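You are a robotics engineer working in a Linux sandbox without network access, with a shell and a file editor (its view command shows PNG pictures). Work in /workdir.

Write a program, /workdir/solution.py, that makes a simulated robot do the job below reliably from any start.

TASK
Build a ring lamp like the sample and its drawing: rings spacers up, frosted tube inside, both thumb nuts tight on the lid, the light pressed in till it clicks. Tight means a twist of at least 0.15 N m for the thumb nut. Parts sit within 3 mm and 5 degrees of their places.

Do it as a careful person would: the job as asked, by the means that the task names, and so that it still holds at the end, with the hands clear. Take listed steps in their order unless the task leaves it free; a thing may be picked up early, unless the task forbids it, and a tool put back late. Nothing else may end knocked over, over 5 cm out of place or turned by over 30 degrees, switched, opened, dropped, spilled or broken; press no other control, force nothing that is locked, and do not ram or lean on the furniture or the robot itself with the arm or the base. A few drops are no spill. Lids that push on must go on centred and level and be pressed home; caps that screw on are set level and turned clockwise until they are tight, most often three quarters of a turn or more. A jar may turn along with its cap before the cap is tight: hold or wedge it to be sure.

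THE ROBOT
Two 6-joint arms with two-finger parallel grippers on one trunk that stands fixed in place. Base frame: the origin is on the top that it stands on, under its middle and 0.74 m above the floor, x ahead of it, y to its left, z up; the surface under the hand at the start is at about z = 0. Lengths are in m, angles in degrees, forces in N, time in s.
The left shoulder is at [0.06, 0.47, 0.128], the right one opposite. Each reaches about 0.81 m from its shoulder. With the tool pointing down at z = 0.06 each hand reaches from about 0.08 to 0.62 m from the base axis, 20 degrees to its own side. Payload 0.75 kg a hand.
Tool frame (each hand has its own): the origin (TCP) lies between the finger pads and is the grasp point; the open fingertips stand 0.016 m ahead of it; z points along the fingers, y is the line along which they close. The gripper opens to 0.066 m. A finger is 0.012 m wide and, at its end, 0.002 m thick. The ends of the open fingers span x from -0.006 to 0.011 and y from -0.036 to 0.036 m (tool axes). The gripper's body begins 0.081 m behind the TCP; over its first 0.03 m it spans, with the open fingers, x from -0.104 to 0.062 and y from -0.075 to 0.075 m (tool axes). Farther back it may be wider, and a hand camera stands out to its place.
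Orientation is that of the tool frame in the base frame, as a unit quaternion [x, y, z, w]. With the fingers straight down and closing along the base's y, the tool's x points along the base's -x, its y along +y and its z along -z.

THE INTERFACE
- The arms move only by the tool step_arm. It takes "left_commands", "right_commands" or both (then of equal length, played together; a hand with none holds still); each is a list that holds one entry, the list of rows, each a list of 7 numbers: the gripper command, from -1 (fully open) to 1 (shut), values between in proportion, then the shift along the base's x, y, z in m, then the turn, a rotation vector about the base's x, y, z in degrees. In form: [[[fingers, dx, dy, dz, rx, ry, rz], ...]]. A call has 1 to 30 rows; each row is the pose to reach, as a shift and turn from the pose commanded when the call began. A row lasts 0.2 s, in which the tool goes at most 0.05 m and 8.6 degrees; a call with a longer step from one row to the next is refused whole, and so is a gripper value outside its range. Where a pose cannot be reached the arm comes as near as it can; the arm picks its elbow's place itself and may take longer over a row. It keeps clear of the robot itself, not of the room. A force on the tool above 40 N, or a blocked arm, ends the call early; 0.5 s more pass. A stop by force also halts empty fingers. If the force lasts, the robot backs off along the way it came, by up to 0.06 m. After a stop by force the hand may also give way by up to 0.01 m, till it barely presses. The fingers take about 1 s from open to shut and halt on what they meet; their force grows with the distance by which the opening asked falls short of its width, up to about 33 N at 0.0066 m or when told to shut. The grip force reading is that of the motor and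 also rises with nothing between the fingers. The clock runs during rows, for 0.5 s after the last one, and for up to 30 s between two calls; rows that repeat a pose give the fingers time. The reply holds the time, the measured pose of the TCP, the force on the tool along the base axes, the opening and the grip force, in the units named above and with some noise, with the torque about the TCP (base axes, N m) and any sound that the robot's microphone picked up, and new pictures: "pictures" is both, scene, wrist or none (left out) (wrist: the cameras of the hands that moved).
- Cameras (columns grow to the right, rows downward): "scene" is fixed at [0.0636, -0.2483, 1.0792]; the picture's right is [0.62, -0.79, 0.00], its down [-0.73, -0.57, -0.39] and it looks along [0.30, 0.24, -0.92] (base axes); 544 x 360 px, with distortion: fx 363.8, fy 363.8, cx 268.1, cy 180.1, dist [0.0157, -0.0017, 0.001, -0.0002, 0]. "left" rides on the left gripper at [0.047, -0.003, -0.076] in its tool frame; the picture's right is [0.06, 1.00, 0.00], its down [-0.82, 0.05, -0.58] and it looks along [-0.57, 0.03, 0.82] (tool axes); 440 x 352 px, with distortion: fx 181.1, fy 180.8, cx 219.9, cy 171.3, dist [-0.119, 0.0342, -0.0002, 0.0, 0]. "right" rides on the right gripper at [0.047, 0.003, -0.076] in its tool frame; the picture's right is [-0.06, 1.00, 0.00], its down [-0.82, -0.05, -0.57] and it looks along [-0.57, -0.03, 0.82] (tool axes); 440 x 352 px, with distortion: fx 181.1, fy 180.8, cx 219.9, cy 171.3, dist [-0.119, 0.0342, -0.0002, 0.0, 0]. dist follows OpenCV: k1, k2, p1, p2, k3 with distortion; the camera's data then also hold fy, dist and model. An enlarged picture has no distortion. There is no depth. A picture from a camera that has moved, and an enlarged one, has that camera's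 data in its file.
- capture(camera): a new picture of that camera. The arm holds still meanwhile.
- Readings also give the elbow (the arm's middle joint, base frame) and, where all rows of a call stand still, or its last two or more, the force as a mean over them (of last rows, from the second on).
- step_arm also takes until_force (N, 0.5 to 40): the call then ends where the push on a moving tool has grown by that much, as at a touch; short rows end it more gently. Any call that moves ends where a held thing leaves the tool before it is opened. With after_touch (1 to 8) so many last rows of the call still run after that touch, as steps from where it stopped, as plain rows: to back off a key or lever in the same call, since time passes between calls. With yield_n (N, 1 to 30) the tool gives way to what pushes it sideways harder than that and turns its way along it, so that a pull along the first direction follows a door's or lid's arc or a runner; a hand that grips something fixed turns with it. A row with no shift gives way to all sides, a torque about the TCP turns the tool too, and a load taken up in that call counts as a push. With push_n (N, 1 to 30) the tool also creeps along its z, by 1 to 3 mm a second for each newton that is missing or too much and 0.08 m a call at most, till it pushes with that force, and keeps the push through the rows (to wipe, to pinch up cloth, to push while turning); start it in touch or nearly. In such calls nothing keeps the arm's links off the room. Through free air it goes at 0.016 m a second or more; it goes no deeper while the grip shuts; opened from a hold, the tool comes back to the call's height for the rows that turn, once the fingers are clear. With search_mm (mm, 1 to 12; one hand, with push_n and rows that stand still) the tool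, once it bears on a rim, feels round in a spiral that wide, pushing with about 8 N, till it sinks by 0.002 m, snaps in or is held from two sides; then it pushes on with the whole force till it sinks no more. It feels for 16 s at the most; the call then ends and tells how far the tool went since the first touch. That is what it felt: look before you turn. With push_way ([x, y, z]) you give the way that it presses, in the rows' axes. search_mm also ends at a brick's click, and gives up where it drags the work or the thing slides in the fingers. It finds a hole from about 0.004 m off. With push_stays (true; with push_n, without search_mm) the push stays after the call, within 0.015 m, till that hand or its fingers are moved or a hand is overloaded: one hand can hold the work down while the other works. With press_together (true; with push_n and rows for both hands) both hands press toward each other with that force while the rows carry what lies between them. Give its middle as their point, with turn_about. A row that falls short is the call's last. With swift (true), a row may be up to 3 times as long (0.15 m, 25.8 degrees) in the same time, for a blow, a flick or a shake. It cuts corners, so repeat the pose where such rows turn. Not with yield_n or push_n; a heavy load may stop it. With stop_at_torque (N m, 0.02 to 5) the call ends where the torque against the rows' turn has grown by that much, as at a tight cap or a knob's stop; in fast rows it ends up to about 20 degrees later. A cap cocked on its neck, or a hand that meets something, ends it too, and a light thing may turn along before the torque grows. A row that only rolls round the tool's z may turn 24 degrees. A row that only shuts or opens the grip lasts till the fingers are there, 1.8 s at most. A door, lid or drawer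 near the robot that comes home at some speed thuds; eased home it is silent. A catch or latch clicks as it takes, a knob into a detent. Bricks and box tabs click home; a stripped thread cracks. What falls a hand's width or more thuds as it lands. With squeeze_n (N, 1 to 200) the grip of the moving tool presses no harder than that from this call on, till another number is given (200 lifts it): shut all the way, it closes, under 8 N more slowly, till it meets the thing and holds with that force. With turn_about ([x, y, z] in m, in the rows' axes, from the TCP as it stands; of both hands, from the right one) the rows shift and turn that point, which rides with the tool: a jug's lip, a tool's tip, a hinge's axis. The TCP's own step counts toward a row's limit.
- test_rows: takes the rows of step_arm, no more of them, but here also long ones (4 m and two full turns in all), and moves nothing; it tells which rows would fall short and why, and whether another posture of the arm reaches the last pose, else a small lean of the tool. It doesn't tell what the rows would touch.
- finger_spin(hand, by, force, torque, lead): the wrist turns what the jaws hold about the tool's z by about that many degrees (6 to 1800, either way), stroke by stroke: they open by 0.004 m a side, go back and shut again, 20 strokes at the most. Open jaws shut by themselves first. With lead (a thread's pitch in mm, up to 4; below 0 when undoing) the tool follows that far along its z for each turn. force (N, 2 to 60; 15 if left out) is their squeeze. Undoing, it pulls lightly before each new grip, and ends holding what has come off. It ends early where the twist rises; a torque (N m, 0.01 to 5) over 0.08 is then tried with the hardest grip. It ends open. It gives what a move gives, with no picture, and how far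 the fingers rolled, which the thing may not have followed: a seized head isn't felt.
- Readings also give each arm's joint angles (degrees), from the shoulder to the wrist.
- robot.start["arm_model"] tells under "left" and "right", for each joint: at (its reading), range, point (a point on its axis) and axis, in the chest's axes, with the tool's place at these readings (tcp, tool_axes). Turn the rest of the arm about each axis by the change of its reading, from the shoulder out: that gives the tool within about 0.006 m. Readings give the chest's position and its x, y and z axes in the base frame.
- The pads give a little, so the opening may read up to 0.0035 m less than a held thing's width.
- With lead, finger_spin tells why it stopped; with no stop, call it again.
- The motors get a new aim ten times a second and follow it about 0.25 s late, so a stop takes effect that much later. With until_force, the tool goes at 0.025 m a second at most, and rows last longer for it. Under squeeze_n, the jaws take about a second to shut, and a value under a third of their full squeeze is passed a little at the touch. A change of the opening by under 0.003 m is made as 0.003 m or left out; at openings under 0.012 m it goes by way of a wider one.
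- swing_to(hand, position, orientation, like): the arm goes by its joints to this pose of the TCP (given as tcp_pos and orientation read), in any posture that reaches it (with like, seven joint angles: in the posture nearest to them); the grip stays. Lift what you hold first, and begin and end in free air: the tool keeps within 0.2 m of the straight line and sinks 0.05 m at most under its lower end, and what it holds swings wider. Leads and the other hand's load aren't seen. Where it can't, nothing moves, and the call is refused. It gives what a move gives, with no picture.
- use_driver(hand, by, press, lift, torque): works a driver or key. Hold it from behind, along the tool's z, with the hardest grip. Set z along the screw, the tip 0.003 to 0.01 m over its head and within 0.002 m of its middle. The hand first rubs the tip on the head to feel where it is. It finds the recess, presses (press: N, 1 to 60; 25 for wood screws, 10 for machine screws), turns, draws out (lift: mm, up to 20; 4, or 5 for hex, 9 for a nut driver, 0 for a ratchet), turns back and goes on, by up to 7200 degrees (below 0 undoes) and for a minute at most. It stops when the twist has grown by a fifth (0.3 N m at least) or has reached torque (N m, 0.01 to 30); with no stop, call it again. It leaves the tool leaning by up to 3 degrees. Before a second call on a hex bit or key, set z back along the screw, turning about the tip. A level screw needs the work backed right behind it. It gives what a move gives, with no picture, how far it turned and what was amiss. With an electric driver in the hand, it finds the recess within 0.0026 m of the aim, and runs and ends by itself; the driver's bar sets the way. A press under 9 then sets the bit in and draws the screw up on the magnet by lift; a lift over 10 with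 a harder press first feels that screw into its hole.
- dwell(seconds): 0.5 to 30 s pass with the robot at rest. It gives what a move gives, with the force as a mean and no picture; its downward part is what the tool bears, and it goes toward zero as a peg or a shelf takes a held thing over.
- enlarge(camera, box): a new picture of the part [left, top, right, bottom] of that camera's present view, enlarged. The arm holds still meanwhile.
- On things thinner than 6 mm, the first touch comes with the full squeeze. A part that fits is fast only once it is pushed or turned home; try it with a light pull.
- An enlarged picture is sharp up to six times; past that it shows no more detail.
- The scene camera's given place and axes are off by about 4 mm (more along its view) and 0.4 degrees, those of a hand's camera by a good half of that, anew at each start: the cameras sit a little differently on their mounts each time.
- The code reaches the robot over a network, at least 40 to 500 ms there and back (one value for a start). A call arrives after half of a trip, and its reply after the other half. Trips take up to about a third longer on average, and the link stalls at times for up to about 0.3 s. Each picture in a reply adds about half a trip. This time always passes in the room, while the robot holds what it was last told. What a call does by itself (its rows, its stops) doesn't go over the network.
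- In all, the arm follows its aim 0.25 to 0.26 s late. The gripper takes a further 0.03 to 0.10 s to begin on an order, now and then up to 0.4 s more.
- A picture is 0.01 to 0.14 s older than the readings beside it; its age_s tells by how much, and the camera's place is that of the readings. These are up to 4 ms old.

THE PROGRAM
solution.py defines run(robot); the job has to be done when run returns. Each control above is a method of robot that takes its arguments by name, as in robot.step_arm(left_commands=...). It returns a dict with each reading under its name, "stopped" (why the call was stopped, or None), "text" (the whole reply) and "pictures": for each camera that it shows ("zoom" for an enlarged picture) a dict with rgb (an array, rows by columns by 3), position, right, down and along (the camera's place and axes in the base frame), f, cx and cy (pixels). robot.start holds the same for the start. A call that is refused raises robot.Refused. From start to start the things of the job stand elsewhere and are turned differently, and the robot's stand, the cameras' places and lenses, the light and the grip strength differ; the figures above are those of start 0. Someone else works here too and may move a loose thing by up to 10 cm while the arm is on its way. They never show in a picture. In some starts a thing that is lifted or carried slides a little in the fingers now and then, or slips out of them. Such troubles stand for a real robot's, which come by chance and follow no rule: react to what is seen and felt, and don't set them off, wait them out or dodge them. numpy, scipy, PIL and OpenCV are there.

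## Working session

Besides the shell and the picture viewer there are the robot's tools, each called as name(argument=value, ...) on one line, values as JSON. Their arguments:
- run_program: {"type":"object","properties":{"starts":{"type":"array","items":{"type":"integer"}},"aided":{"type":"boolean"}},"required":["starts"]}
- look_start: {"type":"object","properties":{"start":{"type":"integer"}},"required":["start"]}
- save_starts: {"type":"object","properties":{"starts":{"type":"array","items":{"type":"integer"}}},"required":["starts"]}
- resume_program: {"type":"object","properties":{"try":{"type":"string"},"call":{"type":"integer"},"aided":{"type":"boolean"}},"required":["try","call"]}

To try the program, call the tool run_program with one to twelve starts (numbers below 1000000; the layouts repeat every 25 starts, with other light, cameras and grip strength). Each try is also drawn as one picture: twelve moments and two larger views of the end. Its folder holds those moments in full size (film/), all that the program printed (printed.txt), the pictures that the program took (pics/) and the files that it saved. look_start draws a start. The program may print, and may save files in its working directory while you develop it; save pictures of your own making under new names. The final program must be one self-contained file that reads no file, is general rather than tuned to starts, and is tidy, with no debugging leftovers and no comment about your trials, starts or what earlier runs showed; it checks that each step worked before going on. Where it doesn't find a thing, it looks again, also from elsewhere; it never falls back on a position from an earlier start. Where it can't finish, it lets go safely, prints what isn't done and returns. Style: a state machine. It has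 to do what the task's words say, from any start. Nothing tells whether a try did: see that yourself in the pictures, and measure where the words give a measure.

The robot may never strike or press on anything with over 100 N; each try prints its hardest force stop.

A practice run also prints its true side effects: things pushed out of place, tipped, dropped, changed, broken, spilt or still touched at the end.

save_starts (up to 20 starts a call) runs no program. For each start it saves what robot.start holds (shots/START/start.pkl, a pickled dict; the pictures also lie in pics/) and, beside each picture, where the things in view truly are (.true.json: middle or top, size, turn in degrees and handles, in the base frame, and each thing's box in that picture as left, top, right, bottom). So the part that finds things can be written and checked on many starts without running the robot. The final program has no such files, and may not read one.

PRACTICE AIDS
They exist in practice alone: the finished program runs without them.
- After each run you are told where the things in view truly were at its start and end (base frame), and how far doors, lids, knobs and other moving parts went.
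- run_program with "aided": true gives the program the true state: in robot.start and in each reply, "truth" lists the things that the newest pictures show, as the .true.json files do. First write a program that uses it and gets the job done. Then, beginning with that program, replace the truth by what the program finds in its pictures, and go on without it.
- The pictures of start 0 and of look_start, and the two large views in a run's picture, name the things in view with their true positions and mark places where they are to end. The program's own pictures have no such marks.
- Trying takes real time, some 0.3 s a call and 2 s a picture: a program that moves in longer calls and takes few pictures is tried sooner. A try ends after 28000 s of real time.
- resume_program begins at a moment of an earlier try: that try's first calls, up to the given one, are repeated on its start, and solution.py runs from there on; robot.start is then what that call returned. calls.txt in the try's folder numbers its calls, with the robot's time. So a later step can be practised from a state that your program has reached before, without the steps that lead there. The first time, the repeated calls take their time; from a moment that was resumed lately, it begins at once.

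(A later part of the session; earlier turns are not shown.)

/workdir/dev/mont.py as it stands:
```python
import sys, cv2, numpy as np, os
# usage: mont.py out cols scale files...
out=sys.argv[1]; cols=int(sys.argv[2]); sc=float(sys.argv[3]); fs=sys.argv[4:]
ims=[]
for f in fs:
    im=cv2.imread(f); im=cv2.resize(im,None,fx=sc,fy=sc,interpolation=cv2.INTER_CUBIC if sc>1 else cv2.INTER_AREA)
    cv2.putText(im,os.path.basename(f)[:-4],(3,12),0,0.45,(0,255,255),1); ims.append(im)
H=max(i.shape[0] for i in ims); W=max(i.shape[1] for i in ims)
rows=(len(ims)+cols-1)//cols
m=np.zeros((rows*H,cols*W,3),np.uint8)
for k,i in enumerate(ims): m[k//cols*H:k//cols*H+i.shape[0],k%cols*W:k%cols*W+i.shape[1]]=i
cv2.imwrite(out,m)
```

View /workdir/out/m.png

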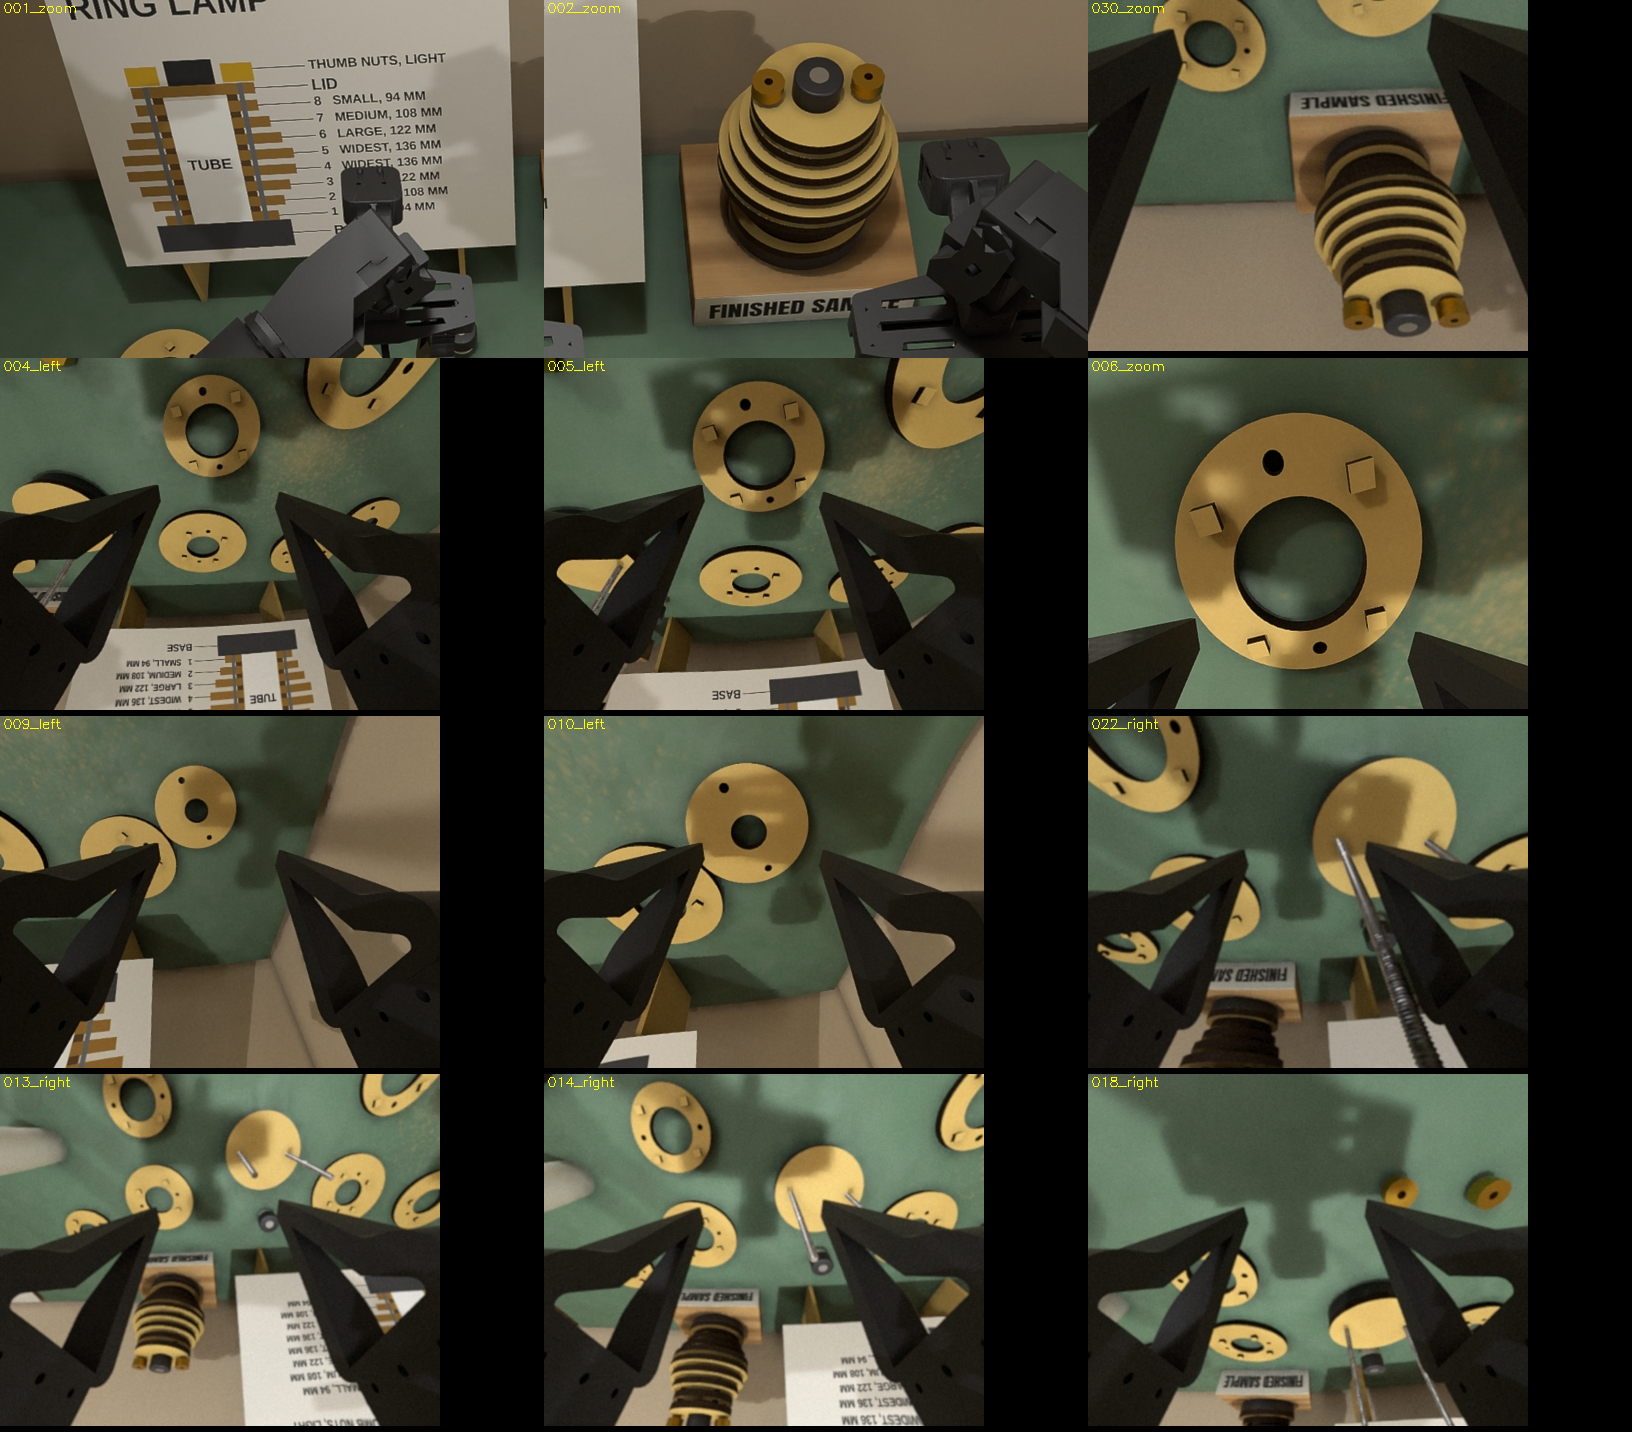

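```bash
cd /workdir; cat > dev/common.py <<'E'
import numpy as np, cv2, pickle
from scipy.spatial.transform import Rotation as Rot
DOWN = np.diag([-1.0, 1.0, -1.0])
def Rz(d): return Rot.from_euler('z', d, degrees=True).as_matrix()
def Ry(d): return Rot.from_euler('y', d, degrees=True).as_matrix()
def Rx(d): return Rot.from_euler('x', d, degrees=True).as_matrix()
def expm(v): return cv2.Rodrigues(np.asarray(v,float))[0]
def logm(R): return Rot.from_matrix(R).as_rotvec()
J6=[0,1,3,4,5,6]
class Kin:
    def __init__(s, start, h):
        m=start['arm_model'][h]; c=np.array([0,0,0.128])
        s.q0=np.radians(np.array(m['at'])[J6]); s.pt=np.array(m['point'])[J6]+c
        a=np.array(m['axis'])[J6]; s.ax=a/np.linalg.norm(a,axis=1)[:,None]
        s.p0=np.array(m['tcp'])+c; s.R0=Rot.from_matrix(np.array(m['tool_axes']).T).as_matrix()
        s.lim=np.radians(np.array(m['range'])[J6])
    def chain(s,q):
        R=np.eye(3); t=np.zeros(3); P=[];A=[]
        for i in range(6):
            P.append(R@s.pt[i]+t); A.append(R@s.ax[i])
            Ri=expm(s.ax[i]*(q[i]-s.q0[i])); t=t+R@(s.pt[i]-Ri@s.pt[i]); R=R@Ri
        return R@s.p0+t, R@s.R0, np.array(P), np.array(A)
    def fk(s,q): return s.chain(q)[:2]
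    def ik(s,p,R,q):
        q=np.array(q,float)
        for _ in range(60):
            pp,RR,P,A=s.chain(q); e=np.r_[p-pp,0.2*logm(R@RR.T)]
            if np.linalg.norm(e)<1e-6: break
            J=np.vstack([np.cross(A,pp-P).T,0.2*A.T])
            dq=np.linalg.solve(J.T@J+1e-6*np.eye(6),J.T@e); dq*=min(1,0.3/np.abs(dq).max()); q=q+dq
            q[2]=max(q[2],np.radians(13))
        return q,np.linalg.norm(e)
class Bot:
    def __init__(s, robot):
        s.r = robot; s.last = robot.start; s.log = []
        s.kin={h:Kin(robot.start,h) for h in ('left','right')} if 'arm_model' in robot.start else None
        s.cmd = {h: [np.array(robot.start[h+'_tcp_pos']), Rot.from_quat(robot.start[h+'_orientation']).as_matrix()] for h in ('left','right')}
        s.grip = {'left': -1, 'right': -1}
        s.log.append(('start',{},robot.start,None))
    def pos(s,h): return np.array(s.last[h+'_tcp_pos'])
    def rot(s,h): return Rot.from_quat(s.last[h+'_orientation']).as_matrix()
    def q(s,h): return np.radians(np.array(s.last[h+'_joint angles'])[J6])
    def call(s,name,**kw):
        r=getattr(s.r,name)(**kw)
        if 'left_tcp_pos' in r: s.last=r
        s.log.append((name,kw,r,{h:[c.copy() for c in s.cmd[h]] for h in s.cmd}))
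        if r.get('stopped'): print('STOPPED',name,r['stopped'])
        return r
    def ok(s,h,p,R):
        q,e=s.kin[h].ik(np.array(p),R,s.q(h)); k=s.kin[h]
        return e<1e-4 and q[2]>np.radians(25) and np.all(q>k.lim[:,0]+0.05) and np.all(q<k.lim[:,1]-0.05)
    def move(s, h, p=None, R=None, grip=None, step=0.04, hold=0, **kw):
        p0,R0 = s.cmd[h]
        p = p0 if p is None else np.array(p,float); R = R0 if R is None else R
        if grip is not None: s.grip[h]=grip
        rv = Rot.from_matrix(R@R0.T).as_rotvec(degrees=True); d = p-p0
        n = max(1,int(np.ceil(max(np.linalg.norm(d)/step, np.linalg.norm(rv)/8))))
        rows=[[s.grip[h],*(d*i/n),*(rv*i/n)] for i in range(1,n+1)]
        rows+= [rows[-1]]*hold
        s.cmd[h]=[p,R]
        return s.call('step_arm',**{h+'_commands':[[list(map(float,r)) for r in rows]]}, **kw)
    def swing(s,h,p,R,**kw):
        s.cmd[h]=[np.array(p,float),R]
        return s.call('swing_to',hand=h,position=list(map(float,p)),orientation=list(map(float,Rot.from_matrix(R).as_quat())),**kw)
    def save(s,name='log'):
        pickle.dump(s.log,open(name+'.pkl','wb'))
E
cat > dev/e1.py <<'E'
def run(robot):
    b=Bot(robot); rng=np.random.default_rng(1)
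    try:
        for h,sg in (('left',1),('right',-1)):
            o='right' if h=='left' else 'left'
            b.move(o,[0.25,-sg*0.40,0.25],DOWN)
            n=0
            while n<32:
                p=np.array([rng.uniform(0.2,0.42),sg*rng.uniform(-0.03,0.4),rng.uniform(0.19,0.26)])
                R=Rx(sg*rng.uniform(-25,10))@Ry(rng.uniform(-20,25))@Rz(rng.uniform(-100,100))@DOWN
                if not b.ok(h,p,R): continue
                p0,R0=b.cmd[h]
                if not all(b.ok(h,p0+(p-p0)*t,expm(logm(R@R0.T)*t)@R0) for t in (0.25,0.5,0.75)): continue
                if np.linalg.norm(logm(R@R0.T))>2.5: continue
                r=b.move(h,p,R,hold=2,pictures='wrist'); n+=1
                if r['stopped']: print(r['text']); b.swing(h,[0.25,sg*0.3,0.25],DOWN)
            b.move(h,[0.25,sg*0.3,0.25],DOWN)
    finally:
        b.save()
E
cat dev/common.py dev/e1.py > solution.py
```

```text
(no output)
```

run_program(starts=[2,8,16], aided=true)

```text
start 2: the program ran to its end; ended at 195 s after 68 calls; force stops 0; side effects: none; picture: runs/005_start2/film.png
truly, at the start (base frame, m): lamp base middle [0.355, 0.026, 0.078], turned -92.0 degrees; frosted tube middle [0.324, -0.315, 0.055], turned -77.0 degrees; lamp lid middle [0.383, 0.465, 0.005], turned 25.0 degrees; small lamp ring middle [0.278, -0.151, 0.007], turned -86.0 degrees; medium lamp ring middle [0.194, 0.343, 0.007], turned -99.0 degrees; large lamp ring middle [0.428, -0.151, 0.007], turned -76.0 degrees; widest lamp ring middle [0.427, 0.197, 0.007], turned -13.0 degrees; widest lamp ring middle [0.165, -0.299, 0.007], turned -97.0 degrees; large lamp ring middle [0.448, 0.374, 0.007], turned -47.0 degrees; medium lamp ring middle [0.491, -0.314,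 0.007], turned -103.0 degrees; small lamp ring middle [0.259, 0.21, 0.007], turned -166.0 degrees; thumb nut middle [0.197, 0.091, 0.008], turned -94.0 degrees; thumb nut middle [0.196, 0.017, 0.008], turned -73.0 degrees; lamp light middle [0.473, 0.046, 0.018], turned -63.0 degrees
truly, at the end (base frame, m): lamp base middle [0.355, 0.026, 0.078], turned -92.0 degrees; frosted tube middle [0.324, -0.315, 0.055], turned -77.0 degrees; lamp lid middle [0.383, 0.465, 0.005], turned 25.0 degrees; small lamp ring middle [0.278, -0.151, 0.007], turned -86.0 degrees; medium lamp ring middle [0.194, 0.343, 0.007], turned -99.0 degrees; large lamp ring middle [0.428, -0.151, 0.007], turned -76.0 degrees; widest lamp ring middle [0.427, 0.197, 0.007], turned -13.0 degrees; widest lamp ring middle [0.165, -0.299, 0.007], turned -97.0 degrees; large lamp ring middle [0.448, 0.374, 0.007], turned -47.0 degrees; medium lamp ring middle [0.491, -0.314, 0.007], turned -103.0 degrees; small lamp ring middle [0.259, 0.21, 0.007], turned -166.0 degrees; thumb nut middle [0.197, 0.091, 0.008], turned -94.0 degrees; thumb nut middle [0.196, 0.017, 0.008], turned -73.0 degrees; lamp light middle [0.473, 0.046, 0.018], turned -63.0 degrees

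start 8: the program ran to its end; ended at 179 s after 68 calls; force stops 0; side effects: none; picture: runs/005_start8/film.png
truly, at the start (base frame, m): lamp base middle [0.368, 0.035, 0.078], turned -92.0 degrees; frosted tube middle [0.41, -0.469, 0.055], turned -96.0 degrees; lamp lid middle [0.236, 0.474, 0.005], turned -13.0 degrees; small lamp ring middle [0.189, -0.142, 0.007], turned -75.0 degrees; medium lamp ring middle [0.275, 0.33, 0.007], turned -130.0 degrees; large lamp ring middle [0.452, -0.139, 0.007], turned -71.0 degrees; widest lamp ring middle [0.43, 0.2, 0.007], turned -20.0 degrees; widest lamp ring middle [0.259, -0.305, 0.007], turned -95.0 degrees; large lamp ring middle [0.44, 0.404, 0.007], turned -41.0 degrees; medium lamp ring middle [0.548, -0.32, 0.007], turned -108.0 degrees; small lamp ring middle [0.22, 0.175, 0.007], turned -161.0 degrees; thumb nut middle [0.192, 0.061, 0.008], turned -129.0 degrees; thumb nut middle [0.24, -0.044, 0.008], turned -79.0 degrees; lamp light middle [0.477, -0.015, 0.018], turned -75.0 degrees
truly, at the end (base frame, m): lamp base middle [0.368, 0.035, 0.078], turned -92.0 degrees; frosted tube middle [0.41, -0.469, 0.055], turned -96.0 degrees; lamp lid middle [0.236, 0.474, 0.005], turned -13.0 degrees; small lamp ring middle [0.189, -0.142, 0.007], turned -75.0 degrees; medium lamp ring middle [0.275, 0.33, 0.007], turned -130.0 degrees; large lamp ring middle [0.452, -0.139, 0.007], turned -71.0 degrees; widest lamp ring middle [0.43, 0.2, 0.007], turned -20.0 degrees; widest lamp ring middle [0.259, -0.305, 0.007], turned -95.0 degrees; large lamp ring middle [0.44, 0.404, 0.007], turned -41.0 degrees; medium lamp ring middle [0.548, -0.32, 0.007], turned -108.0 degrees;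 small lamp ring middle [0.22, 0.175, 0.007], turned -161.0 degrees; thumb nut middle [0.192, 0.061, 0.008], turned -129.0 degrees; thumb nut middle [0.24, -0.044, 0.008], turned -79.0 degrees; lamp light middle [0.477, -0.015, 0.018], turned -75.0 degrees

start 16: the program ran to its end; ended at 183 s after 68 calls; force stops 0; side effects: none; picture: runs/005_start16/film.png
truly, at the start (base frame, m): lamp base middle [0.326, 0.019, 0.078], turned -94.0 degrees; frosted tube middle [0.508, -0.357, 0.055], turned -81.0 degrees; lamp lid middle [0.268, 0.507, 0.005], turned 12.0 degrees; small lamp ring middle [0.229, -0.126, 0.007], turned -55.0 degrees; medium lamp ring middle [0.266, 0.33, 0.007], turned -128.0 degrees; large lamp ring middle [0.493, -0.132, 0.007], turned -81.0 degrees; widest lamp ring middle [0.538, 0.169, 0.007], turned 19.0 degrees; widest lamp ring middle [0.201, -0.321, 0.007], turned -131.0 degrees; large lamp ring middle [0.478, 0.356, 0.007], turned -59.0 degrees; medium lamp ring middle [0.395, -0.304, 0.007], turned -77.0 degrees; small lamp ring middle [0.209, 0.154, 0.007], turned -173.0 degrees; thumb nut middle [0.211, 0.055, 0.008], turned -105.0 degrees; thumb nut middle [0.197, -0.024, 0.008], turned -111.0 degrees; lamp light middle [0.426, 0.043, 0.018], turned -103.0 degrees
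truly, at the end (base frame, m): lamp base middle [0.326, 0.019, 0.078], turned -94.0 degrees; frosted tube middle [0.508, -0.357, 0.055], turned -81.0 degrees; lamp lid middle [0.268, 0.507, 0.005], turned 12.0 degrees; small lamp ring middle [0.229, -0.126, 0.007], turned -55.0 degrees; medium lamp ring middle [0.266, 0.33, 0.007], turned -128.0 degrees; large lamp ring middle [0.493, -0.132, 0.007], turned -81.0 degrees; widest lamp ring middle [0.538, 0.169, 0.007], turned 19.0 degrees; widest lamp ring middle [0.201, -0.321, 0.007], turned -131.0 degrees; large lamp ring middle [0.478, 0.356, 0.007], turned -59.0 degrees; medium lamp ring middle [0.395, -0.304, 0.007], turned -77.0 degrees; small lamp ring middle [0.209, 0.154, 0.007], turned -173.0 degrees; thumb nut middle [0.211, 0.055, 0.008], turned -105.0 degrees; thumb nut middle [0.197, -0.024, 0.008], turned -111.0 degrees; lamp light middle [0.426, 0.043, 0.018], turned -103.0 degrees
```

```bash
cd /workdir; ls runs runs/*/ | head -60
```

```text
runs:
002_start1
004_start2
005_start16
005_start2
005_start8

runs/002_start1/:
pics

runs/004_start2/:
calls.txt
film
film.png
pics
printed.txt
solution.py

runs/005_start16/:
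calls.txt
film
film.png
log.pkl
pics
printed.txt
solution.py

runs/005_start2/:
calls.txt
film
film.png
log.pkl
pics
printed.txt
solution.py

runs/005_start8/:
calls.txt
film
film.png
log.pkl
pics
printed.txt
solution.py
```

```bash
cd /workdir; cat > dev/vis0.py <<'E'
import sys; sys.path.insert(0,'/workdir/dev')
from common import *
from scipy import ndimage as ndi
from scipy.optimize import least_squares
class Cam:
    def __init__(s,pic):
        s.rgb=pic['rgb']; s.p=np.array(pic['position'],float)
        s.R=Rot.from_matrix(np.array([pic['right'],pic['down'],pic['along']]).T).as_matrix()
        s.f=pic['f']; s.fy=pic.get('fy',pic['f']); s.c=np.array([pic['cx'],pic['cy']]); s.d=np.array(pic.get('dist',np.zeros(5)),float)
        x=s.rgb.astype(np.float32); s.F=cv2.GaussianBlur(x[...,0]-0.4*x[...,1]-0.4*x[...,2],(0,0),0.6)
    def projc(s,X):
        z=np.maximum(X[...,2],1e-3); x=X[...,0]/z; y=X[...,1]/z; r2=x*x+y*y; k1,k2,p1,p2,k3=s.d
        g=1+r2*(k1+r2*(k2+r2*k3))
        return np.stack([s.f*(x*g+2*p1*x*y+p2*(r2+2*x*x)),s.fy*(y*g+p1*(r2+2*y*y)+2*p2*x*y)],-1)+s.c
    def proj(s,X,p=None,R=None):
        p=s.p if p is None else p; R=s.R if R is None else R
        return s.projc((X-p)@R)
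def circle(c,r,n):
    a=np.arange(n)*2*np.pi/n; d=np.c_[np.cos(a),np.sin(a),0*a]
    return np.array(c)+r*d,d
def edges(cam,X,D,W,p,R):
    u=cam.proj(X,p,R); T=np.cross([0,0,1.],D)
    t=cam.proj(X+1e-4*T,p,R)-u; n=np.c_[t[:,1],-t[:,0]]; n/=np.linalg.norm(n,axis=1)[:,None]+1e-12
    o=cam.proj(X+1e-4*D,p,R)-u; n*=np.sign((o*n).sum(1))[:,None]
    s=np.arange(-W-2,W+2.01,0.5); pts=u[:,None]+n[:,None]*s[None,:,None]
    h,w=cam.F.shape
    ok=(pts[...,0]>0).all(1)&(pts[...,0]<w-1).all(1)&(pts[...,1]>0).all(1)&(pts[...,1]<h-1).all(1)&(((X-p)@R)[:,2]>0.02)
    v=ndi.map_coordinates(cam.F,[pts[...,1],pts[...,0]],order=1)
    g=v[:,:-4]-v[:,4:]; ss=s[2:-2]
    k=np.clip(np.argmax(g[:,1:-1]*np.exp(-0.3*(ss[1:-1]/W)**2),1)+1,1,len(ss)-2); i=np.arange(len(k))
    a,b,c=g[i,k-1],g[i,k],g[i,k+1]; off=ss[k]+0.5*np.clip(0.5*(a-c)/(a-2*b+c-1e-9),-1,1)
    ok&=b>15
    return u+n*off[:,None],n,ok
RAD={'small lamp ring':0.047,'medium lamp ring':0.054,'large lamp ring':0.061,'widest lamp ring':0.068,'lamp lid':0.047}
def model(things,ri=0.025):
    X=[];D=[];I=[]
    for k,t in enumerate(things):
        if t['name'] in RAD:
            c=[*t['centre'][:2],0.009]
            x,d=circle(c,RAD[t['name']],60); X+=[x];D+=[d];I+=[np.full(60,2*k)]
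            if 'ring' in t['name']:
                x,d=circle(c,ri,30); X+=[x];D+=[-d];I+=[np.full(30,2*k+1)]
    return np.vstack(X),np.vstack(D),np.concatenate(I)
def coarse(cam,X,D,p,R):
    best=None; Fm=np.clip((cam.F-20)/25,0,1)
    Fm=cv2.GaussianBlur(Fm,(0,0),1.5)
    Xi=X-0.006*D; Xo=X+0.006*D
    for a in np.arange(-8,8.1,1):
      for b in np.arange(-8,8.1,1):
        for c in (-5,-2.5,0,2.5,5):
            RR=R@expm(np.radians([a,b,c])); pp=p+ (RR-R)@np.array([0,0,0.05])*0
            ui=cam.proj(Xi,pp,RR);uo=cam.proj(Xo,pp,RR)
            sc=(ndi.map_coordinates(Fm,ui[:,::-1].T,order=0)-ndi.map_coordinates(Fm,uo[:,::-1].T,order=0)).sum()
            if best is None or sc>best[0]: best=(sc,RR)
    return best[1]
def fitcam(cam,X,D):
    p=cam.p.copy(); R=coarse(cam,X,D,p,cam.R)
    for W,fs in ((8,2),(6,1.5),(4,1),(3,0.5),(2,0.3),(2,0.3)):
        u,n,ok=edges(cam,X,D,W,p,R)
        def res(x): return np.r_[((cam.proj(X[ok],p+x[:3],R@expm(x[3:]))-u[ok])*n[ok]).sum(1)]
        r=least_squares(res,np.zeros(6),loss='cauchy',f_scale=fs,x_scale=[.3,.3,.3,1,1,1])
        p=p+r.x[:3]; R=R@expm(r.x[3:])
    good=np.zeros(len(X),bool); good[ok]=np.abs(r.fun)<0.8
    return p,R,u,n,good,np.sqrt(np.mean(r.fun[np.abs(r.fun)<0.8]**2))
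def allthings(log):
    T={}
    for _,_,r,_ in log:
        for t in r.get('truth',[]): T[(t['name'],tuple(t['centre']))]=t
    return list(T.values())
if __name__=='__main__':
  for run in sys.argv[1:]:
    log=pickle.load(open(f'/workdir/runs/{run}/log.pkl','rb')); things=allthings(log); X,D,I=model(things); out=[]
    for k,(name,kw,r,cmd) in enumerate(log):
        for h in ('left','right'):
            if h in r.get('pictures',{}):
                cam=Cam(r['pictures'][h]); p,R,u,n,good,rms=fitcam(cam,X,D)
                if len(out)%8==0: print(k,h,good.sum(),round(rms,2),np.round((p-cam.p)*1000,1),np.round(np.degrees(logm(R@cam.R.T)),2))
                out.append(dict(k=k,h=h,p=p,R=R,u=u,n=n,good=good))
    pickle.dump((things,out),open(f'/workdir/out/fit_{run}.pkl','wb'))
E
time (python3 dev/vis0.py 005_start2 005_start8 & python3 dev/vis0.py 005_start16 >/dev/null; wait)
```

```text
0 left 386 0.25 [  0.1 -12.9  -7.5] [ 5.44 -7.39  3.  ]
8 left 353 0.24 [ -3.  -11.3 -11. ] [ 5.54 -7.3   3.07]
16 left 450 0.27 [ -0.6 -10.   -1.7] [ 8.43 -4.05  1.88]
24 left 340 0.29 [  0.5  -7.1 -10.1] [ 7.97 -4.46  0.85]
32 left 399 0.2 [-3.9 -9.5  0.4] [ 1.26 -8.93  1.7 ]
42 right 303 0.29 [-1.   0.9 -0.7] [-0.27 -1.17  0.92]
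50 right 213 0.31 [-0.8  2.7  0.2] [ 0.15 -0.96  1.01]
58 right 229 0.25 [-1.5 -3.3  0.7] [ 0.93 -0.83  0.77]
66 right 265 0.29 [ 1.2  3.  -0.4] [-0.65 -1.11  0.75]
0 left 278 0.3 [ 1.   5.1 -0.8] [ 0.32 -0.27 -1.75]
8 left 359 0.27 [-2.8  2.7 -1.9] [ 0.6  -0.55 -1.7 ]
16 left 388 0.28 [ 4.5  1.7 -1.1] [-0.05 -0.29 -1.57]
24 left 389 0.25 [-2.8 -0.3 -1. ] [ 0.84 -0.23 -1.67]
32 left 372 0.25 [-2.5  0.5 -2.5] [ 1.14 -0.36 -1.48]
42 right 265 0.29 [-3.4 -1.4  2.8] [ 0.73 -1.41  3.23]
50 right 192 0.26 [-2.4 -3.4  2.4] [1.19 0.47 3.66]
58 right 245 0.21 [-3.9 -3.4  4.5] [ 1.7  -1.16  3.3 ]
66 right 259 0.28 [-0.5 -4.7  0.5] [ 1.46 -1.44  3.08]
real	0m23.813s
user	0m35.612s
sys	0m0.214s
```

```bash
cd /workdir; cat > dev/fit1.py <<'E'
import sys; sys.path.insert(0,'/workdir/dev')
from vis0 import *
np.set_printoptions(linewidth=200,suppress=True,precision=2)
from scipy.sparse import lil_matrix
for run in sys.argv[1:]:
    log=pickle.load(open(f'runs/{run}/log.pkl','rb')); things,out=pickle.load(open(f'out/fit_{run}.pkl','rb'))
    X,D,I=model(things); cams=[Cam(log[o['k']][2]['pictures'][o['h']]) for o in out]; n=len(out); m=len(things)
    def res(x):
        dc=x[6*n:6*n+2*m].reshape(m,2); dr=x[6*n+2*m:]
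        XX=X+np.c_[dc[I//2],0*I]+D*np.where(I%2,dr[0],dr[1])[:,None]
        rr=[]
        for j,(o,c) in enumerate(zip(out,cams)):
            g=o['good']; y=x[6*j:6*j+6]
            rr.append(((c.proj(XX[g],o['p']+y[:3],o['R']@expm(y[3:]))-o['u'][g])*o['n'][g]).sum(1)+dr[2 if o['h']=='left' else 3]*1000)
        return np.r_[np.concatenate(rr),dc.ravel()/0.0003*1.0]
    r0=res(np.zeros(6*n+2*m+4)); S=lil_matrix((len(r0),6*n+2*m+4)); a=0
    for j,o in enumerate(out): b=a+o['good'].sum(); S[a:b,6*j:6*j+6]=1; a=b
    S[:,6*n:]=1
    x=np.zeros(6*n+2*m+4)
    from scipy.optimize._numdiff import approx_derivative
    for it in range(4):
        J=approx_derivative(res,x,sparsity=S,method='2-point',abs_step=1e-7).tocsr(); r=res(x); w=1/(1+(r/0.3)**2); w[-2*m:]=1
        H=(J.T@J.multiply(w[:,None])).toarray(); x-=np.linalg.solve(H+1e-6*np.eye(len(x)),J.T@(w*r))
    print(run,'rms',np.sqrt(np.mean(res(x)**2)),'inner shrink, outer grow mm, px bias',x[-4:]*1000, 'dc',np.abs(x[6*n:6*n+2*m]).max()*1000)
    for j,o in enumerate(out): y=x[6*j:6*j+6]; o['p2']=o['p']+y[:3]; o['R2']=o['R']@expm(y[3:])
    pickle.dump((things,out),open(f'out/fit_{run}.pkl','wb'))
E
python3 dev/fit1.py 005_start2 005_start8 005_start16
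cat > dev/fit2.py <<'E'
import sys; sys.path.insert(0,'/workdir/dev')
from vis0 import *
np.set_printoptions(linewidth=200,suppress=True,precision=2)
def gravity(kin,q):
    p,R,P,A=kin.chain(q); z=R[:,2]
    com=[P[1],P[1]+0.7*(P[2]-P[1]),P[2]+0.35*(P[4]-P[2]),P[2]+0.82*(P[4]-P[2]),P[4]+0.046*z,p-0.105*z-0.022*R[:,0]]
    m=[0,0.8,0.32,0.41,0.115,0.6]; tau=np.zeros(6)
    for j in range(6):
        for k in range(j,6): tau[j]+=A[j]@np.cross(com[k]-P[j],[0,0,-9.81*m[k]])
    return tau
def load(run,h):
    log=pickle.load(open(f'runs/{run}/log.pkl','rb')); things,out=pickle.load(open(f'out/fit_{run}.pkl','rb'))
    kin=Kin(log[0][2],h); data=[]
    c0=Cam(log[0][2]['pictures'][h]); Rc=kin.R0.T@c0.R; pc=kin.R0.T@(c0.p-kin.p0); qprev=None
    for o in out:
        if o['h']!=h or o['k']==0: continue
        r=log[o['k']][2]; c=Cam(r['pictures'][h]); R=c.R@Rc.T; p=c.p-R@pc
        qr=np.radians(np.array(r[h+'_joint angles'])[J6]); q,e=kin.ik(p,R,qr)
        cm=log[o['k']][3][h]; qc,_=kin.ik(cm[0],cm[1],q)
        qp=np.radians(np.array(log[o['k']-1][2][h+'_joint angles'])[J6])
        data.append(dict(q=q,qr=qr,qc=qc,qp=qp,p=o['p2'],R=o['R2'],tau=gravity(kin,q),n=o['good'].sum()))
    return kin,pc,Rc,data
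if __name__=='__main__':
 for run in sys.argv[1:]:
  for h in ('left','right'):
    kin,pc,Rc,data=load(run,h)
    print(run,h,'q-qr rms',np.degrees(np.std([d['q']-d['qr'] for d in data],0)),'mean',np.degrees(np.mean([d['q']-d['qr'] for d in data],0)))
    for use in ('o','ok','okb','okbd','okbdg','okbdgs'):
        def res(x):
            rr=[]
            for d in data:
                q=d['q']+x[:6]+('k' in use)*x[12:18]*d['tau']+('b' in use)*x[18:24]*np.tanh(d['tau']/0.03)+('d' in use)*x[24:30]*np.sign(d['qc']-d['q'])+('g' in use)*x[30:36]*(d['q']-kin.q0)
                p,R=kin.fk(q)
                if 's' in use: Rb=expm(x[39:42]); p=Rb@(p-kin.pt[1])+kin.pt[1]+x[36:39]; R=Rb@R
                rr.append(np.r_[(p+R@(pc+x[6:9])-d['p'])*1000,np.degrees(logm(R@expm(x[9:12])@Rc@d['R'].T))*5])
            return np.r_[np.ravel(rr),x[9:12]/0.004*0.3,x[6:9]/0.002*0.3,x[12:]*1]
        r=least_squares(res,np.zeros(42),loss='soft_l1',f_scale=0.7); e=r.fun[:6*len(data)].reshape(-1,6); x=r.x
        print(' ',use,'mm',e[:,:3].std(0),'deg',e[:,3:].std(0)/5)
        if use in('okb','okbdgs'): print('     off',np.degrees(x[:6]),'cam',x[6:9]*1000,np.degrees(x[9:12]),'k',np.degrees(x[12:18]),'\n     b',np.degrees(x[18:24]),'d',np.degrees(x[24:30]),'g',x[30:36]*100,'s',x[36:39]*1000,np.degrees(x[39:]))
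E
python3 dev/fit2.py 005_start2 005_start8 005_start16
```

```text
005_start2 rms 0.1637993353658271 inner shrink, outer grow mm, px bias [-0.86 -0.16  0.24  0.43] dc 0.4018833250891836
005_start8 rms 0.15014972535964569 inner shrink, outer grow mm, px bias [-0.87 -0.21  0.37  0.23] dc 0.5067278975123441
005_start16 rms 0.1534215052411102 inner shrink, outer grow mm, px bias [-0.88 -0.18  0.31  0.28] dc 0.4635248573515193
005_start2 left q-qr rms [0.07 0.06 0.1  0.04 0.07 0.07] mean [-0.    0.09 -0.08  0.01  0.04  0.03]
  o mm [2.89 1.46 1.34] deg [0.22 0.27 0.09]
  ok mm [2.99 1.39 1.3 ] deg [0.21 0.28 0.09]
  okb mm [3.   1.41 1.29] deg [0.21 0.28 0.09]
     off [ 3.74  1.26 -0.08 -9.4  -0.4   4.92] cam [ 0.4  -1.03 -1.22] [-0.05 -0.42  0.01] k [-0.   -0.02 -0.16  0.14  1.16  2.55] 
     b [ 0.   -0.    0.   -0.06 -0.1  -0.11] d [0. 0. 0. 0. 0. 0.] g [0. 0. 0. 0. 0. 0.] s [0. 0. 0.] [0. 0. 0.]
  okbd mm [3.06 1.37 1.26] deg [0.2  0.27 0.09]
  okbdg mm [2.04 1.37 1.18] deg [0.23 0.27 0.17]
  okbdgs mm [0.4  0.3  0.24] deg [0.05 0.08 0.11]
     off [ 2.84 -0.68  0.92 -8.95 -0.53  4.04] cam [-0.61  1.54 -2.35] [ 0.09 -0.14 -0.02] k [ 0.    0.1  -0.16 -0.12 -0.47 -0.35] 
     b [-0.   -0.   -0.   -0.04 -0.01  0.03] d [ 0.    0.01 -0.   -0.02  0.02 -0.02] g [-0.2  -1.1  -0.32  0.02 -0.41 -0.01] s [ 0.24 -7.3  -1.01] [ 0.73 -0.2   0.  ]
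005_start2 right q-qr rms [0.08 0.14 0.17 0.06 0.1  0.09] mean [-0.1   0.09 -0.15 -0.    0.1  -0.11]
  o mm [26.06 29.64  7.7 ] deg [ 0.81  0.65 15.75]
  ok mm [26.06 29.6   7.74] deg [ 0.81  0.63 15.75]
  okb mm [26.05 29.62  7.74] deg [ 0.81  0.64 15.75]
     off [ 0.37 -0.51  1.39 -0.15 -0.82 -0.56] cam [-1.71  1.73  0.4 ] [ 0.09 -0.11 -0.02] k [-0.   -0.   -0.33 -0.47 -0.32 -1.14] 
     b [ 0.    0.   -0.    0.12  0.03  0.05] d [0. 0. 0. 0. 0. 0.] g [0. 0. 0. 0. 0. 0.] s [0. 0. 0.] [0. 0. 0.]
  okbd mm [26.06 29.62  7.75] deg [ 0.81  0.64 15.75]
  okbdg mm [26.02 29.58  7.82] deg [ 0.81  0.63 15.75]
  okbdgs mm [26.24 29.68  7.69] deg [ 0.85  0.69 15.74]
     off [ 0.12 -0.99  0.48 -0.47 -0.55 -0.82] cam [-1.88  1.84 -1.28] [ 0.07 -0.08 -0.02] k [ 0.    0.07 -0.24 -0.79 -0.61 -1.54] 
     b [-0.    0.   -0.    0.    0.01  0.1 ] d [-0.01  0.    0.01 -0.01 -0.   -0.02] g [ 0.1  -0.83 -0.2  -0.59 -0.45  0.03] s [-4.18  1.24 -2.66] [-0.06  0.6   0.  ]
005_start8 left q-qr rms [0.06 0.1  0.16 0.05 0.1  0.07] mean [ 0.05 -0.05  0.08  0.   -0.05  0.03]
  o mm [0.36 0.4  0.33] deg [0.06 0.06 0.04]
  ok mm [0.37 0.39 0.31] deg [0.05 0.05 0.04]
  okb mm [0.37 0.38 0.31] deg [0.05 0.05 0.04]
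     off [-0.    0.29 -0.23 -0.31  0.2  -1.74] cam [ 0.15  2.22 -0.65] [-0.   -0.34 -0.02] k [ 0.   -0.01  0.04 -0.35 -0.06  1.72] 
     b [-0.   -0.    0.    0.01 -0.01 -0.1 ] d [0. 0. 0. 0. 0. 0.] g [0. 0. 0. 0. 0. 0.] s [0. 0. 0.] [0. 0. 0.]
  okbd mm [0.37 0.38 0.29] deg [0.06 0.05 0.04]
  okbdg mm [0.32 0.28 0.29] deg [0.06 0.05 0.05]
  okbdgs mm [0.3  0.26 0.21] deg [0.04 0.04 0.04]
     off [-0.02  0.27 -0.22 -0.18  0.17 -1.73] cam [ 0.3   2.38 -1.2 ] [-0.   -0.3  -0.02] k [ 0.   -0.02  0.08 -0.39 -0.29  1.43] 
     b [ 0.   -0.    0.   -0.01  0.01 -0.09] d [-0.    0.    0.   -0.01  0.   -0.01] g [-0.16  0.03 -0.09 -0.17  0.01 -0.03] s [ 0.89 -0.03 -0.45] [ 0.09 -0.12 -0.  ]
005_start8 right q-qr rms [0.12 0.19 0.33 0.05 0.18 0.15] mean [-0.04 -0.14  0.23 -0.01 -0.12 -0.08]
  o mm [0.43 0.56 0.6 ] deg [0.15 0.08 0.04]
  ok mm [0.42 0.56 0.54] deg [0.13 0.09 0.04]
  okb mm [0.42 0.58 0.53] deg [0.12 0.09 0.04]
     off [-0.27 -0.04  0.85  0.59 -0.74 -3.99] cam [-0.04 -1.51 -3.59] [-0.12  0.18  0.02] k [-0.   -0.03 -0.13 -0.6  -0.35  1.96] 
     b [-0.   -0.    0.    0.08  0.01 -0.1 ] d [0. 0. 0. 0. 0. 0.] g [0. 0. 0. 0. 0. 0.] s [0. 0. 0.] [0. 0. 0.]
  okbd mm [0.42 0.56 0.47] deg [0.12 0.09 0.04]
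  okbdg mm [0.39 0.38 0.46] deg [0.12 0.09 0.07]
  okbdgs mm [0.3  0.27 0.22] deg [0.04 0.05 0.03]
     off [-0.09 -0.81  0.89  0.38 -0.67 -3.83] cam [ 0.34 -1.61 -4.02] [-0.16  0.16  0.02] k [ 0.    0.03 -0.13 -0.67 -0.66  1.43] 
     b [ 0.   -0.   -0.   -0.01  0.02 -0.06] d [ 0.    0.   -0.   -0.   -0.   -0.01] g [ 0.01 -0.54 -0.27 -0.42 -0.38  0.02] s [ 0.6   0.53 -1.13] [-0.07  0.46 -0.  ]
005_start16 left q-qr rms [0.07 0.1  0.15 0.04 0.08 0.07] mean [-0.   -0.09  0.12  0.02 -0.05  0.  ]
  o mm [0.36 0.37 0.9 ] deg [0.12 0.07 0.04]
  ok mm [0.38 0.36 0.88] deg [0.12 0.07 0.04]
  okb mm [0.38 0.36 0.87] deg [0.11 0.08 0.04]
     off [-0.26 -0.52  0.51  0.96 -0.82 -0.45] cam [-0.62  1.76 -0.02] [-0.2   0.2  -0.02] k [-0.    0.01 -0.04  0.61 -0.26 -0.97] 
     b [-0.   -0.    0.   -0.09  0.04  0.06] d [0. 0. 0. 0. 0. 0.] g [0. 0. 0. 0. 0. 0.] s [0. 0. 0.] [0. 0. 0.]
  okbd mm [0.39 0.36 0.84] deg [0.1  0.09 0.05]
  okbdg mm [0.35 0.38 0.8 ] deg [0.1  0.09 0.04]
  okbdgs mm [0.26 0.23 0.25] deg [0.03 0.05 0.03]
     off [-0.24 -0.2  -0.3   0.66 -0.76 -0.42] cam [-0.73  1.58 -0.19] [-0.21  0.08 -0.02] k [-0.   -0.04  0.06  0.12  0.13 -0.41] 
     b [-0.   -0.   -0.   -0.01 -0.01  0.  ] d [ 0.01  0.   -0.02 -0.01 -0.01 -0.01] g [-0.09  0.32  0.03  0.29  0.19 -0.04] s [-2.73  0.51 -0.06] [ 0.01  0.54 -0.  ]
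005_start16 right q-qr rms [0.09 0.18 0.27 0.05 0.14 0.11] mean [ 0.04 -0.11  0.16 -0.04 -0.05  0.02]
  o mm [1.32 1.27 0.74] deg [0.2  0.16 0.04]
  ok mm [1.22 1.37 0.58] deg [0.21 0.17 0.03]
  okb mm [1.2  1.37 0.59] deg [0.21 0.17 0.03]
     off [ 1.82 -0.25  0.82 -3.49 -1.81 -4.02] cam [ 0.07  0.37 -1.1 ] [-0.11 -0.44 -0.  ] k [ 0.    0.04 -0.16 -0.11 -0.19 -2.36] 
     b [-0.    0.   -0.    0.    0.08  0.08] d [0. 0. 0. 0. 0. 0.] g [0. 0. 0. 0. 0. 0.] s [0. 0. 0.] [0. 0. 0.]
  okbd mm [1.2  1.35 0.55] deg [0.2  0.17 0.03]
  okbdg mm [1.09 1.37 0.6 ] deg [0.2  0.18 0.04]
  okbdgs mm [0.36 0.34 0.22] deg [0.07 0.07 0.03]
     off [ 0.99  0.26  0.55 -3.33 -1.77 -4.85] cam [-1.05  0.18 -2.46] [-0.15 -0.28 -0.  ] k [ 0.   -0.05 -0.17 -0.76 -0.55  1.  ] 
     b [ 0.   -0.    0.    0.01  0.01 -0.04] d [ 0.01 -0.01 -0.01  0.03  0.01 -0.01] g [ 0.1   0.32 -0.16 -0.47 -0.36  0.02] s [-5.26  2.87 -1.46] [-0.28 -0.08  0.  ]
```

```bash
cd /workdir; cat > dev/fric.py <<'E'
import sys; sys.path.insert(0,'/workdir/dev')
from fit2 import *
import matplotlib
E
python3 dev/fric.py 2>&1 | tail -1; cat > dev/fric.py <<'E'
import sys; sys.path.insert(0,'/workdir/dev')
from fit2 import *
for run in sys.argv[1:]:
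  for h in ('left','right'):
    kin,pc,Rc,data=load(run,h)
    e=np.degrees(np.array([d['qr']-d['qc'] for d in data])); mv=np.degrees(np.array([d['qc']-d['qp'] for d in data])); tau=np.array([d['tau'] for d in data])
    print(run,h)
    for j in range(6):
        m=np.abs(mv[:,j])>3; A=np.c_[np.ones(m.sum()),np.sign(mv[m,j]),tau[m,j]-tau[:,j].mean()]
        x=np.linalg.lstsq(A,e[m,j],rcond=None)[0]; print('  j',j,x,'res',np.std(A@x-e[m,j]).round(2),'tau',tau[:,j].mean().round(2))
E
python3 dev/fric.py 005_start8 005_start16
cat > dev/e2.py <<'E'
def run(robot):
    b=Bot(robot)
    def zoom(h,X,size):
        c=b.call('capture',camera=h)['pictures'][h]; R=np.array([c['right'],c['down'],c['along']]); x=R@(np.array(X)-c['position']); xy=x[:2]/x[2]; r2=xy@xy
        u=xy*(1-0.119*r2+0.0342*r2*r2)*c['f']+[c['cx'],c['cy']]
        box=[max(0,u[0]-size*1.25),max(0,u[1]-size),min(440,u[0]+size*1.25),min(352,u[1]+size)]
        b.call('enlarge',camera=h,box=[int(v) for v in box])
    try:
        h='left'
        b.move('right',[0.25,-0.35,0.25],DOWN)
        b.move(h,[0.27,0.1,0.25],DOWN); 
        b.move(h,[0.27,0.035,0.17],Ry(-30)@DOWN,hold=2); zoom(h,[0.368,0.035,0.15],70); zoom(h,[0.368,0.035,0.02],60); zoom(h,[0.368,0.0,0.15],30)
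        b.move(h,[0.25,0.035,0.10],Ry(-45)@DOWN,hold=2); zoom(h,[0.368,0.035,0.02],70); zoom(h,[0.368,0.035,0.15],70);zoom(h,[0.477,-0.015,0.02],30)
        b.move(h,[0.15,0.06,0.06],Ry(-30)@DOWN,hold=2); zoom(h,[0.192,0.061,0.01],30); zoom(h,[0.24,-0.044,0.01],30)
        b.move(h,[0.19,0.061,0.05],DOWN,hold=2); zoom(h,[0.192,0.061,0.01],35)
        b.move(h,[0.22,0.175,0.05],DOWN,hold=2); zoom(h,[0.22,0.175,0.01],100)
        b.move(h,[0.236,0.3,0.1],DOWN,hold=2);b.move(h,[0.25,0.474,0.05],DOWN,hold=2); zoom(h,[0.236,0.474,0.01],100)
        b.move(h,[0.35,0.25,0.2],DOWN);b.move(h,[0.46,0.07,0.06],Rx(-30)@Rz(-90)@DOWN,hold=2); zoom(h,[0.477,-0.015,0.02],35)
        b.move(h,[0.35,0.25,0.2],DOWN)
        # fine steps
        for ax in range(3):
            for d in [0.001]*8+[-0.001]*16+[0.001]*8:
                p=b.cmd[h][0].copy(); p[ax]+=d*1.5; b.move(h,p)
        # gripper seen by the other hand
        b.move(h,[0.25,0.14,0.2],DOWN); 
        b.move('right',[0.25,-0.12,0.25],Rx(55)@Rz(90)@DOWN,hold=3,pictures='both')
        b.call('capture',camera='right')
        b.move(h,None,Rz(-90)@DOWN,hold=2); b.call('capture',camera='right')
        b.move(h,None,None,grip=0.3,hold=5); b.call('capture',camera='right');b.call('capture',camera='left')
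        b.move(h,None,None,grip=1,hold=5); b.call('capture',camera='right');b.call('capture',camera='left')
    finally:
        b.save()
E
cat dev/common.py dev/e2.py > solution.py
```

```text
ModuleNotFoundError: No module named 'matplotlib'
005_start8 left
  j 0 [-0.06  0.    0.  ] res 0.62 tau 0.0
  j 1 [-0.   -0.34  0.07] res 0.58 tau 4.8
  j 2 [-0.51 -0.67  3.88] res 0.84 tau 3.47
  j 3 [-0.24 -0.65 -4.11] res 0.93 tau -0.0
  j 4 [ 0.95 -0.3  -4.86] res 0.71 tau 0.07
  j 5 [ 0.18 -0.2  -1.08] res 0.76 tau 0.02
005_start8 right
  j 0 [ 0.18 -0.18  0.  ] res 0.47 tau 0.0
  j 1 [ 0.35 -0.43  0.33] res 0.69 tau 4.92
  j 2 [-0.28 -0.55  3.67] res 0.92 tau 3.4
  j 3 [-0.4  -0.41 -2.99] res 0.73 tau 0.02
  j 4 [ 0.83 -0.2  -2.89] res 0.74 tau -0.0
  j 5 [ 0.4  -0.01  4.39] res 0.5 tau 0.0
005_start16 left
  j 0 [-0.01 -0.03  0.  ] res 0.66 tau 0.0
  j 1 [ 0.05 -0.46  0.14] res 0.55 tau 4.8
  j 2 [-0.59 -0.68  3.73] res 0.66 tau 3.48
  j 3 [-0.23 -0.73 -4.28] res 1.0 tau -0.0
  j 4 [ 0.87 -0.31 -5.26] res 0.69 tau 0.07
  j 5 [ 0.27 -0.2   3.36] res 0.81 tau 0.02
005_start16 right
  j 0 [ 0.08 -0.22  0.  ] res 0.5 tau 0.0
  j 1 [ 0.22 -0.42  0.31] res 0.68 tau 4.9
  j 2 [-0.06 -0.53  3.76] res 1.04 tau 3.4
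  j 3 [-0.33 -0.43 -3.36] res 0.77 tau 0.02
  j 4 [ 0.81 -0.23 -2.48] res 0.8 tau -0.0
  j 5 [ 0.36 -0.18  0.1 ] res 0.57 tau 0.0
```

run_program(starts=[8], aided=true)

```text
start 8: the program ran to its end; ended at 115 s after 143 calls; force stops 0; side effects: none; picture: runs/006_start8/film.png
truly, at the start (base frame, m): lamp base middle [0.368, 0.035, 0.078], turned -92.0 degrees; frosted tube middle [0.41, -0.469, 0.055], turned -96.0 degrees; lamp lid middle [0.236, 0.474, 0.005], turned -13.0 degrees; small lamp ring middle [0.189, -0.142, 0.007], turned -75.0 degrees; medium lamp ring middle [0.275, 0.33, 0.007], turned -130.0 degrees; large lamp ring middle [0.452, -0.139, 0.007], turned -71.0 degrees; widest lamp ring middle [0.43, 0.2, 0.007], turned -20.0 degrees; widest lamp ring middle [0.259, -0.305, 0.007], turned -95.0 degrees; large lamp ring middle [0.44, 0.404, 0.007], turned -41.0 degrees; medium lamp ring middle [0.548, -0.32, 0.007], turned -108.0 degrees; small lamp ring middle [0.22, 0.175, 0.007], turned -161.0 degrees; thumb nut middle [0.192, 0.061, 0.008], turned -129.0 degrees; thumb nut middle [0.24, -0.044, 0.008], turned -79.0 degrees; lamp light middle [0.477, -0.015, 0.018], turned -75.0 degrees
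truly, at the end (base frame, m): lamp base middle [0.368, 0.035, 0.078], turned -92.0 degrees; frosted tube middle [0.41, -0.469, 0.055], turned -96.0 degrees; lamp lid middle [0.236, 0.474, 0.005], turned -13.0 degrees; small lamp ring middle [0.189, -0.142, 0.007], turned -75.0 degrees; medium lamp ring middle [0.275, 0.33, 0.007], turned -130.0 degrees; large lamp ring middle [0.452, -0.139, 0.007], turned -71.0 degrees; widest lamp ring middle [0.43, 0.2, 0.007], turned -20.0 degrees; widest lamp ring middle [0.259, -0.305, 0.007], turned -95.0 degrees; large lamp ring middle [0.44, 0.404, 0.007], turned -41.0 degrees; medium lamp ring middle [0.548, -0.32, 0.007], turned -108.0 degrees; small lamp ring middle [0.22, 0.175, 0.007], turned -161.0 degrees; thumb nut middle [0.192, 0.061, 0.008], turned -129.0 degrees; thumb nut middle [0.24, -0.044, 0.008], turned -79.0 degrees; lamp light middle [0.477, -0.015, 0.018], turned -75.0 degrees
```

```bash
cd /workdir/runs/006_start8/pics; ls *.png | tr '\n' ' '; python3 ../../../dev/mont.py /workdir/out/m.png 4 0.9 *_zoom.png $(ls *_right.png | tail -4)
```

```text
000_left.png 000_right.png 000_scene.png 004_left.png 005_zoom.png 006_left.png 007_zoom.png 008_left.png 009_zoom.png 012_left.png 013_zoom.png 014_left.png 015_zoom.png 016_left.png 017_zoom.png 019_left.png 020_zoom.png 021_left.png 022_zoom.png 024_left.png 025_zoom.png 028_left.png 029_zoom.png 032_left.png 033_zoom.png 037_left.png 038_zoom.png 152_right.png 152_scene.png 153_right.png 155_right.png 158_right.png 159_left.png 161_right.png 162_left.png 
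```

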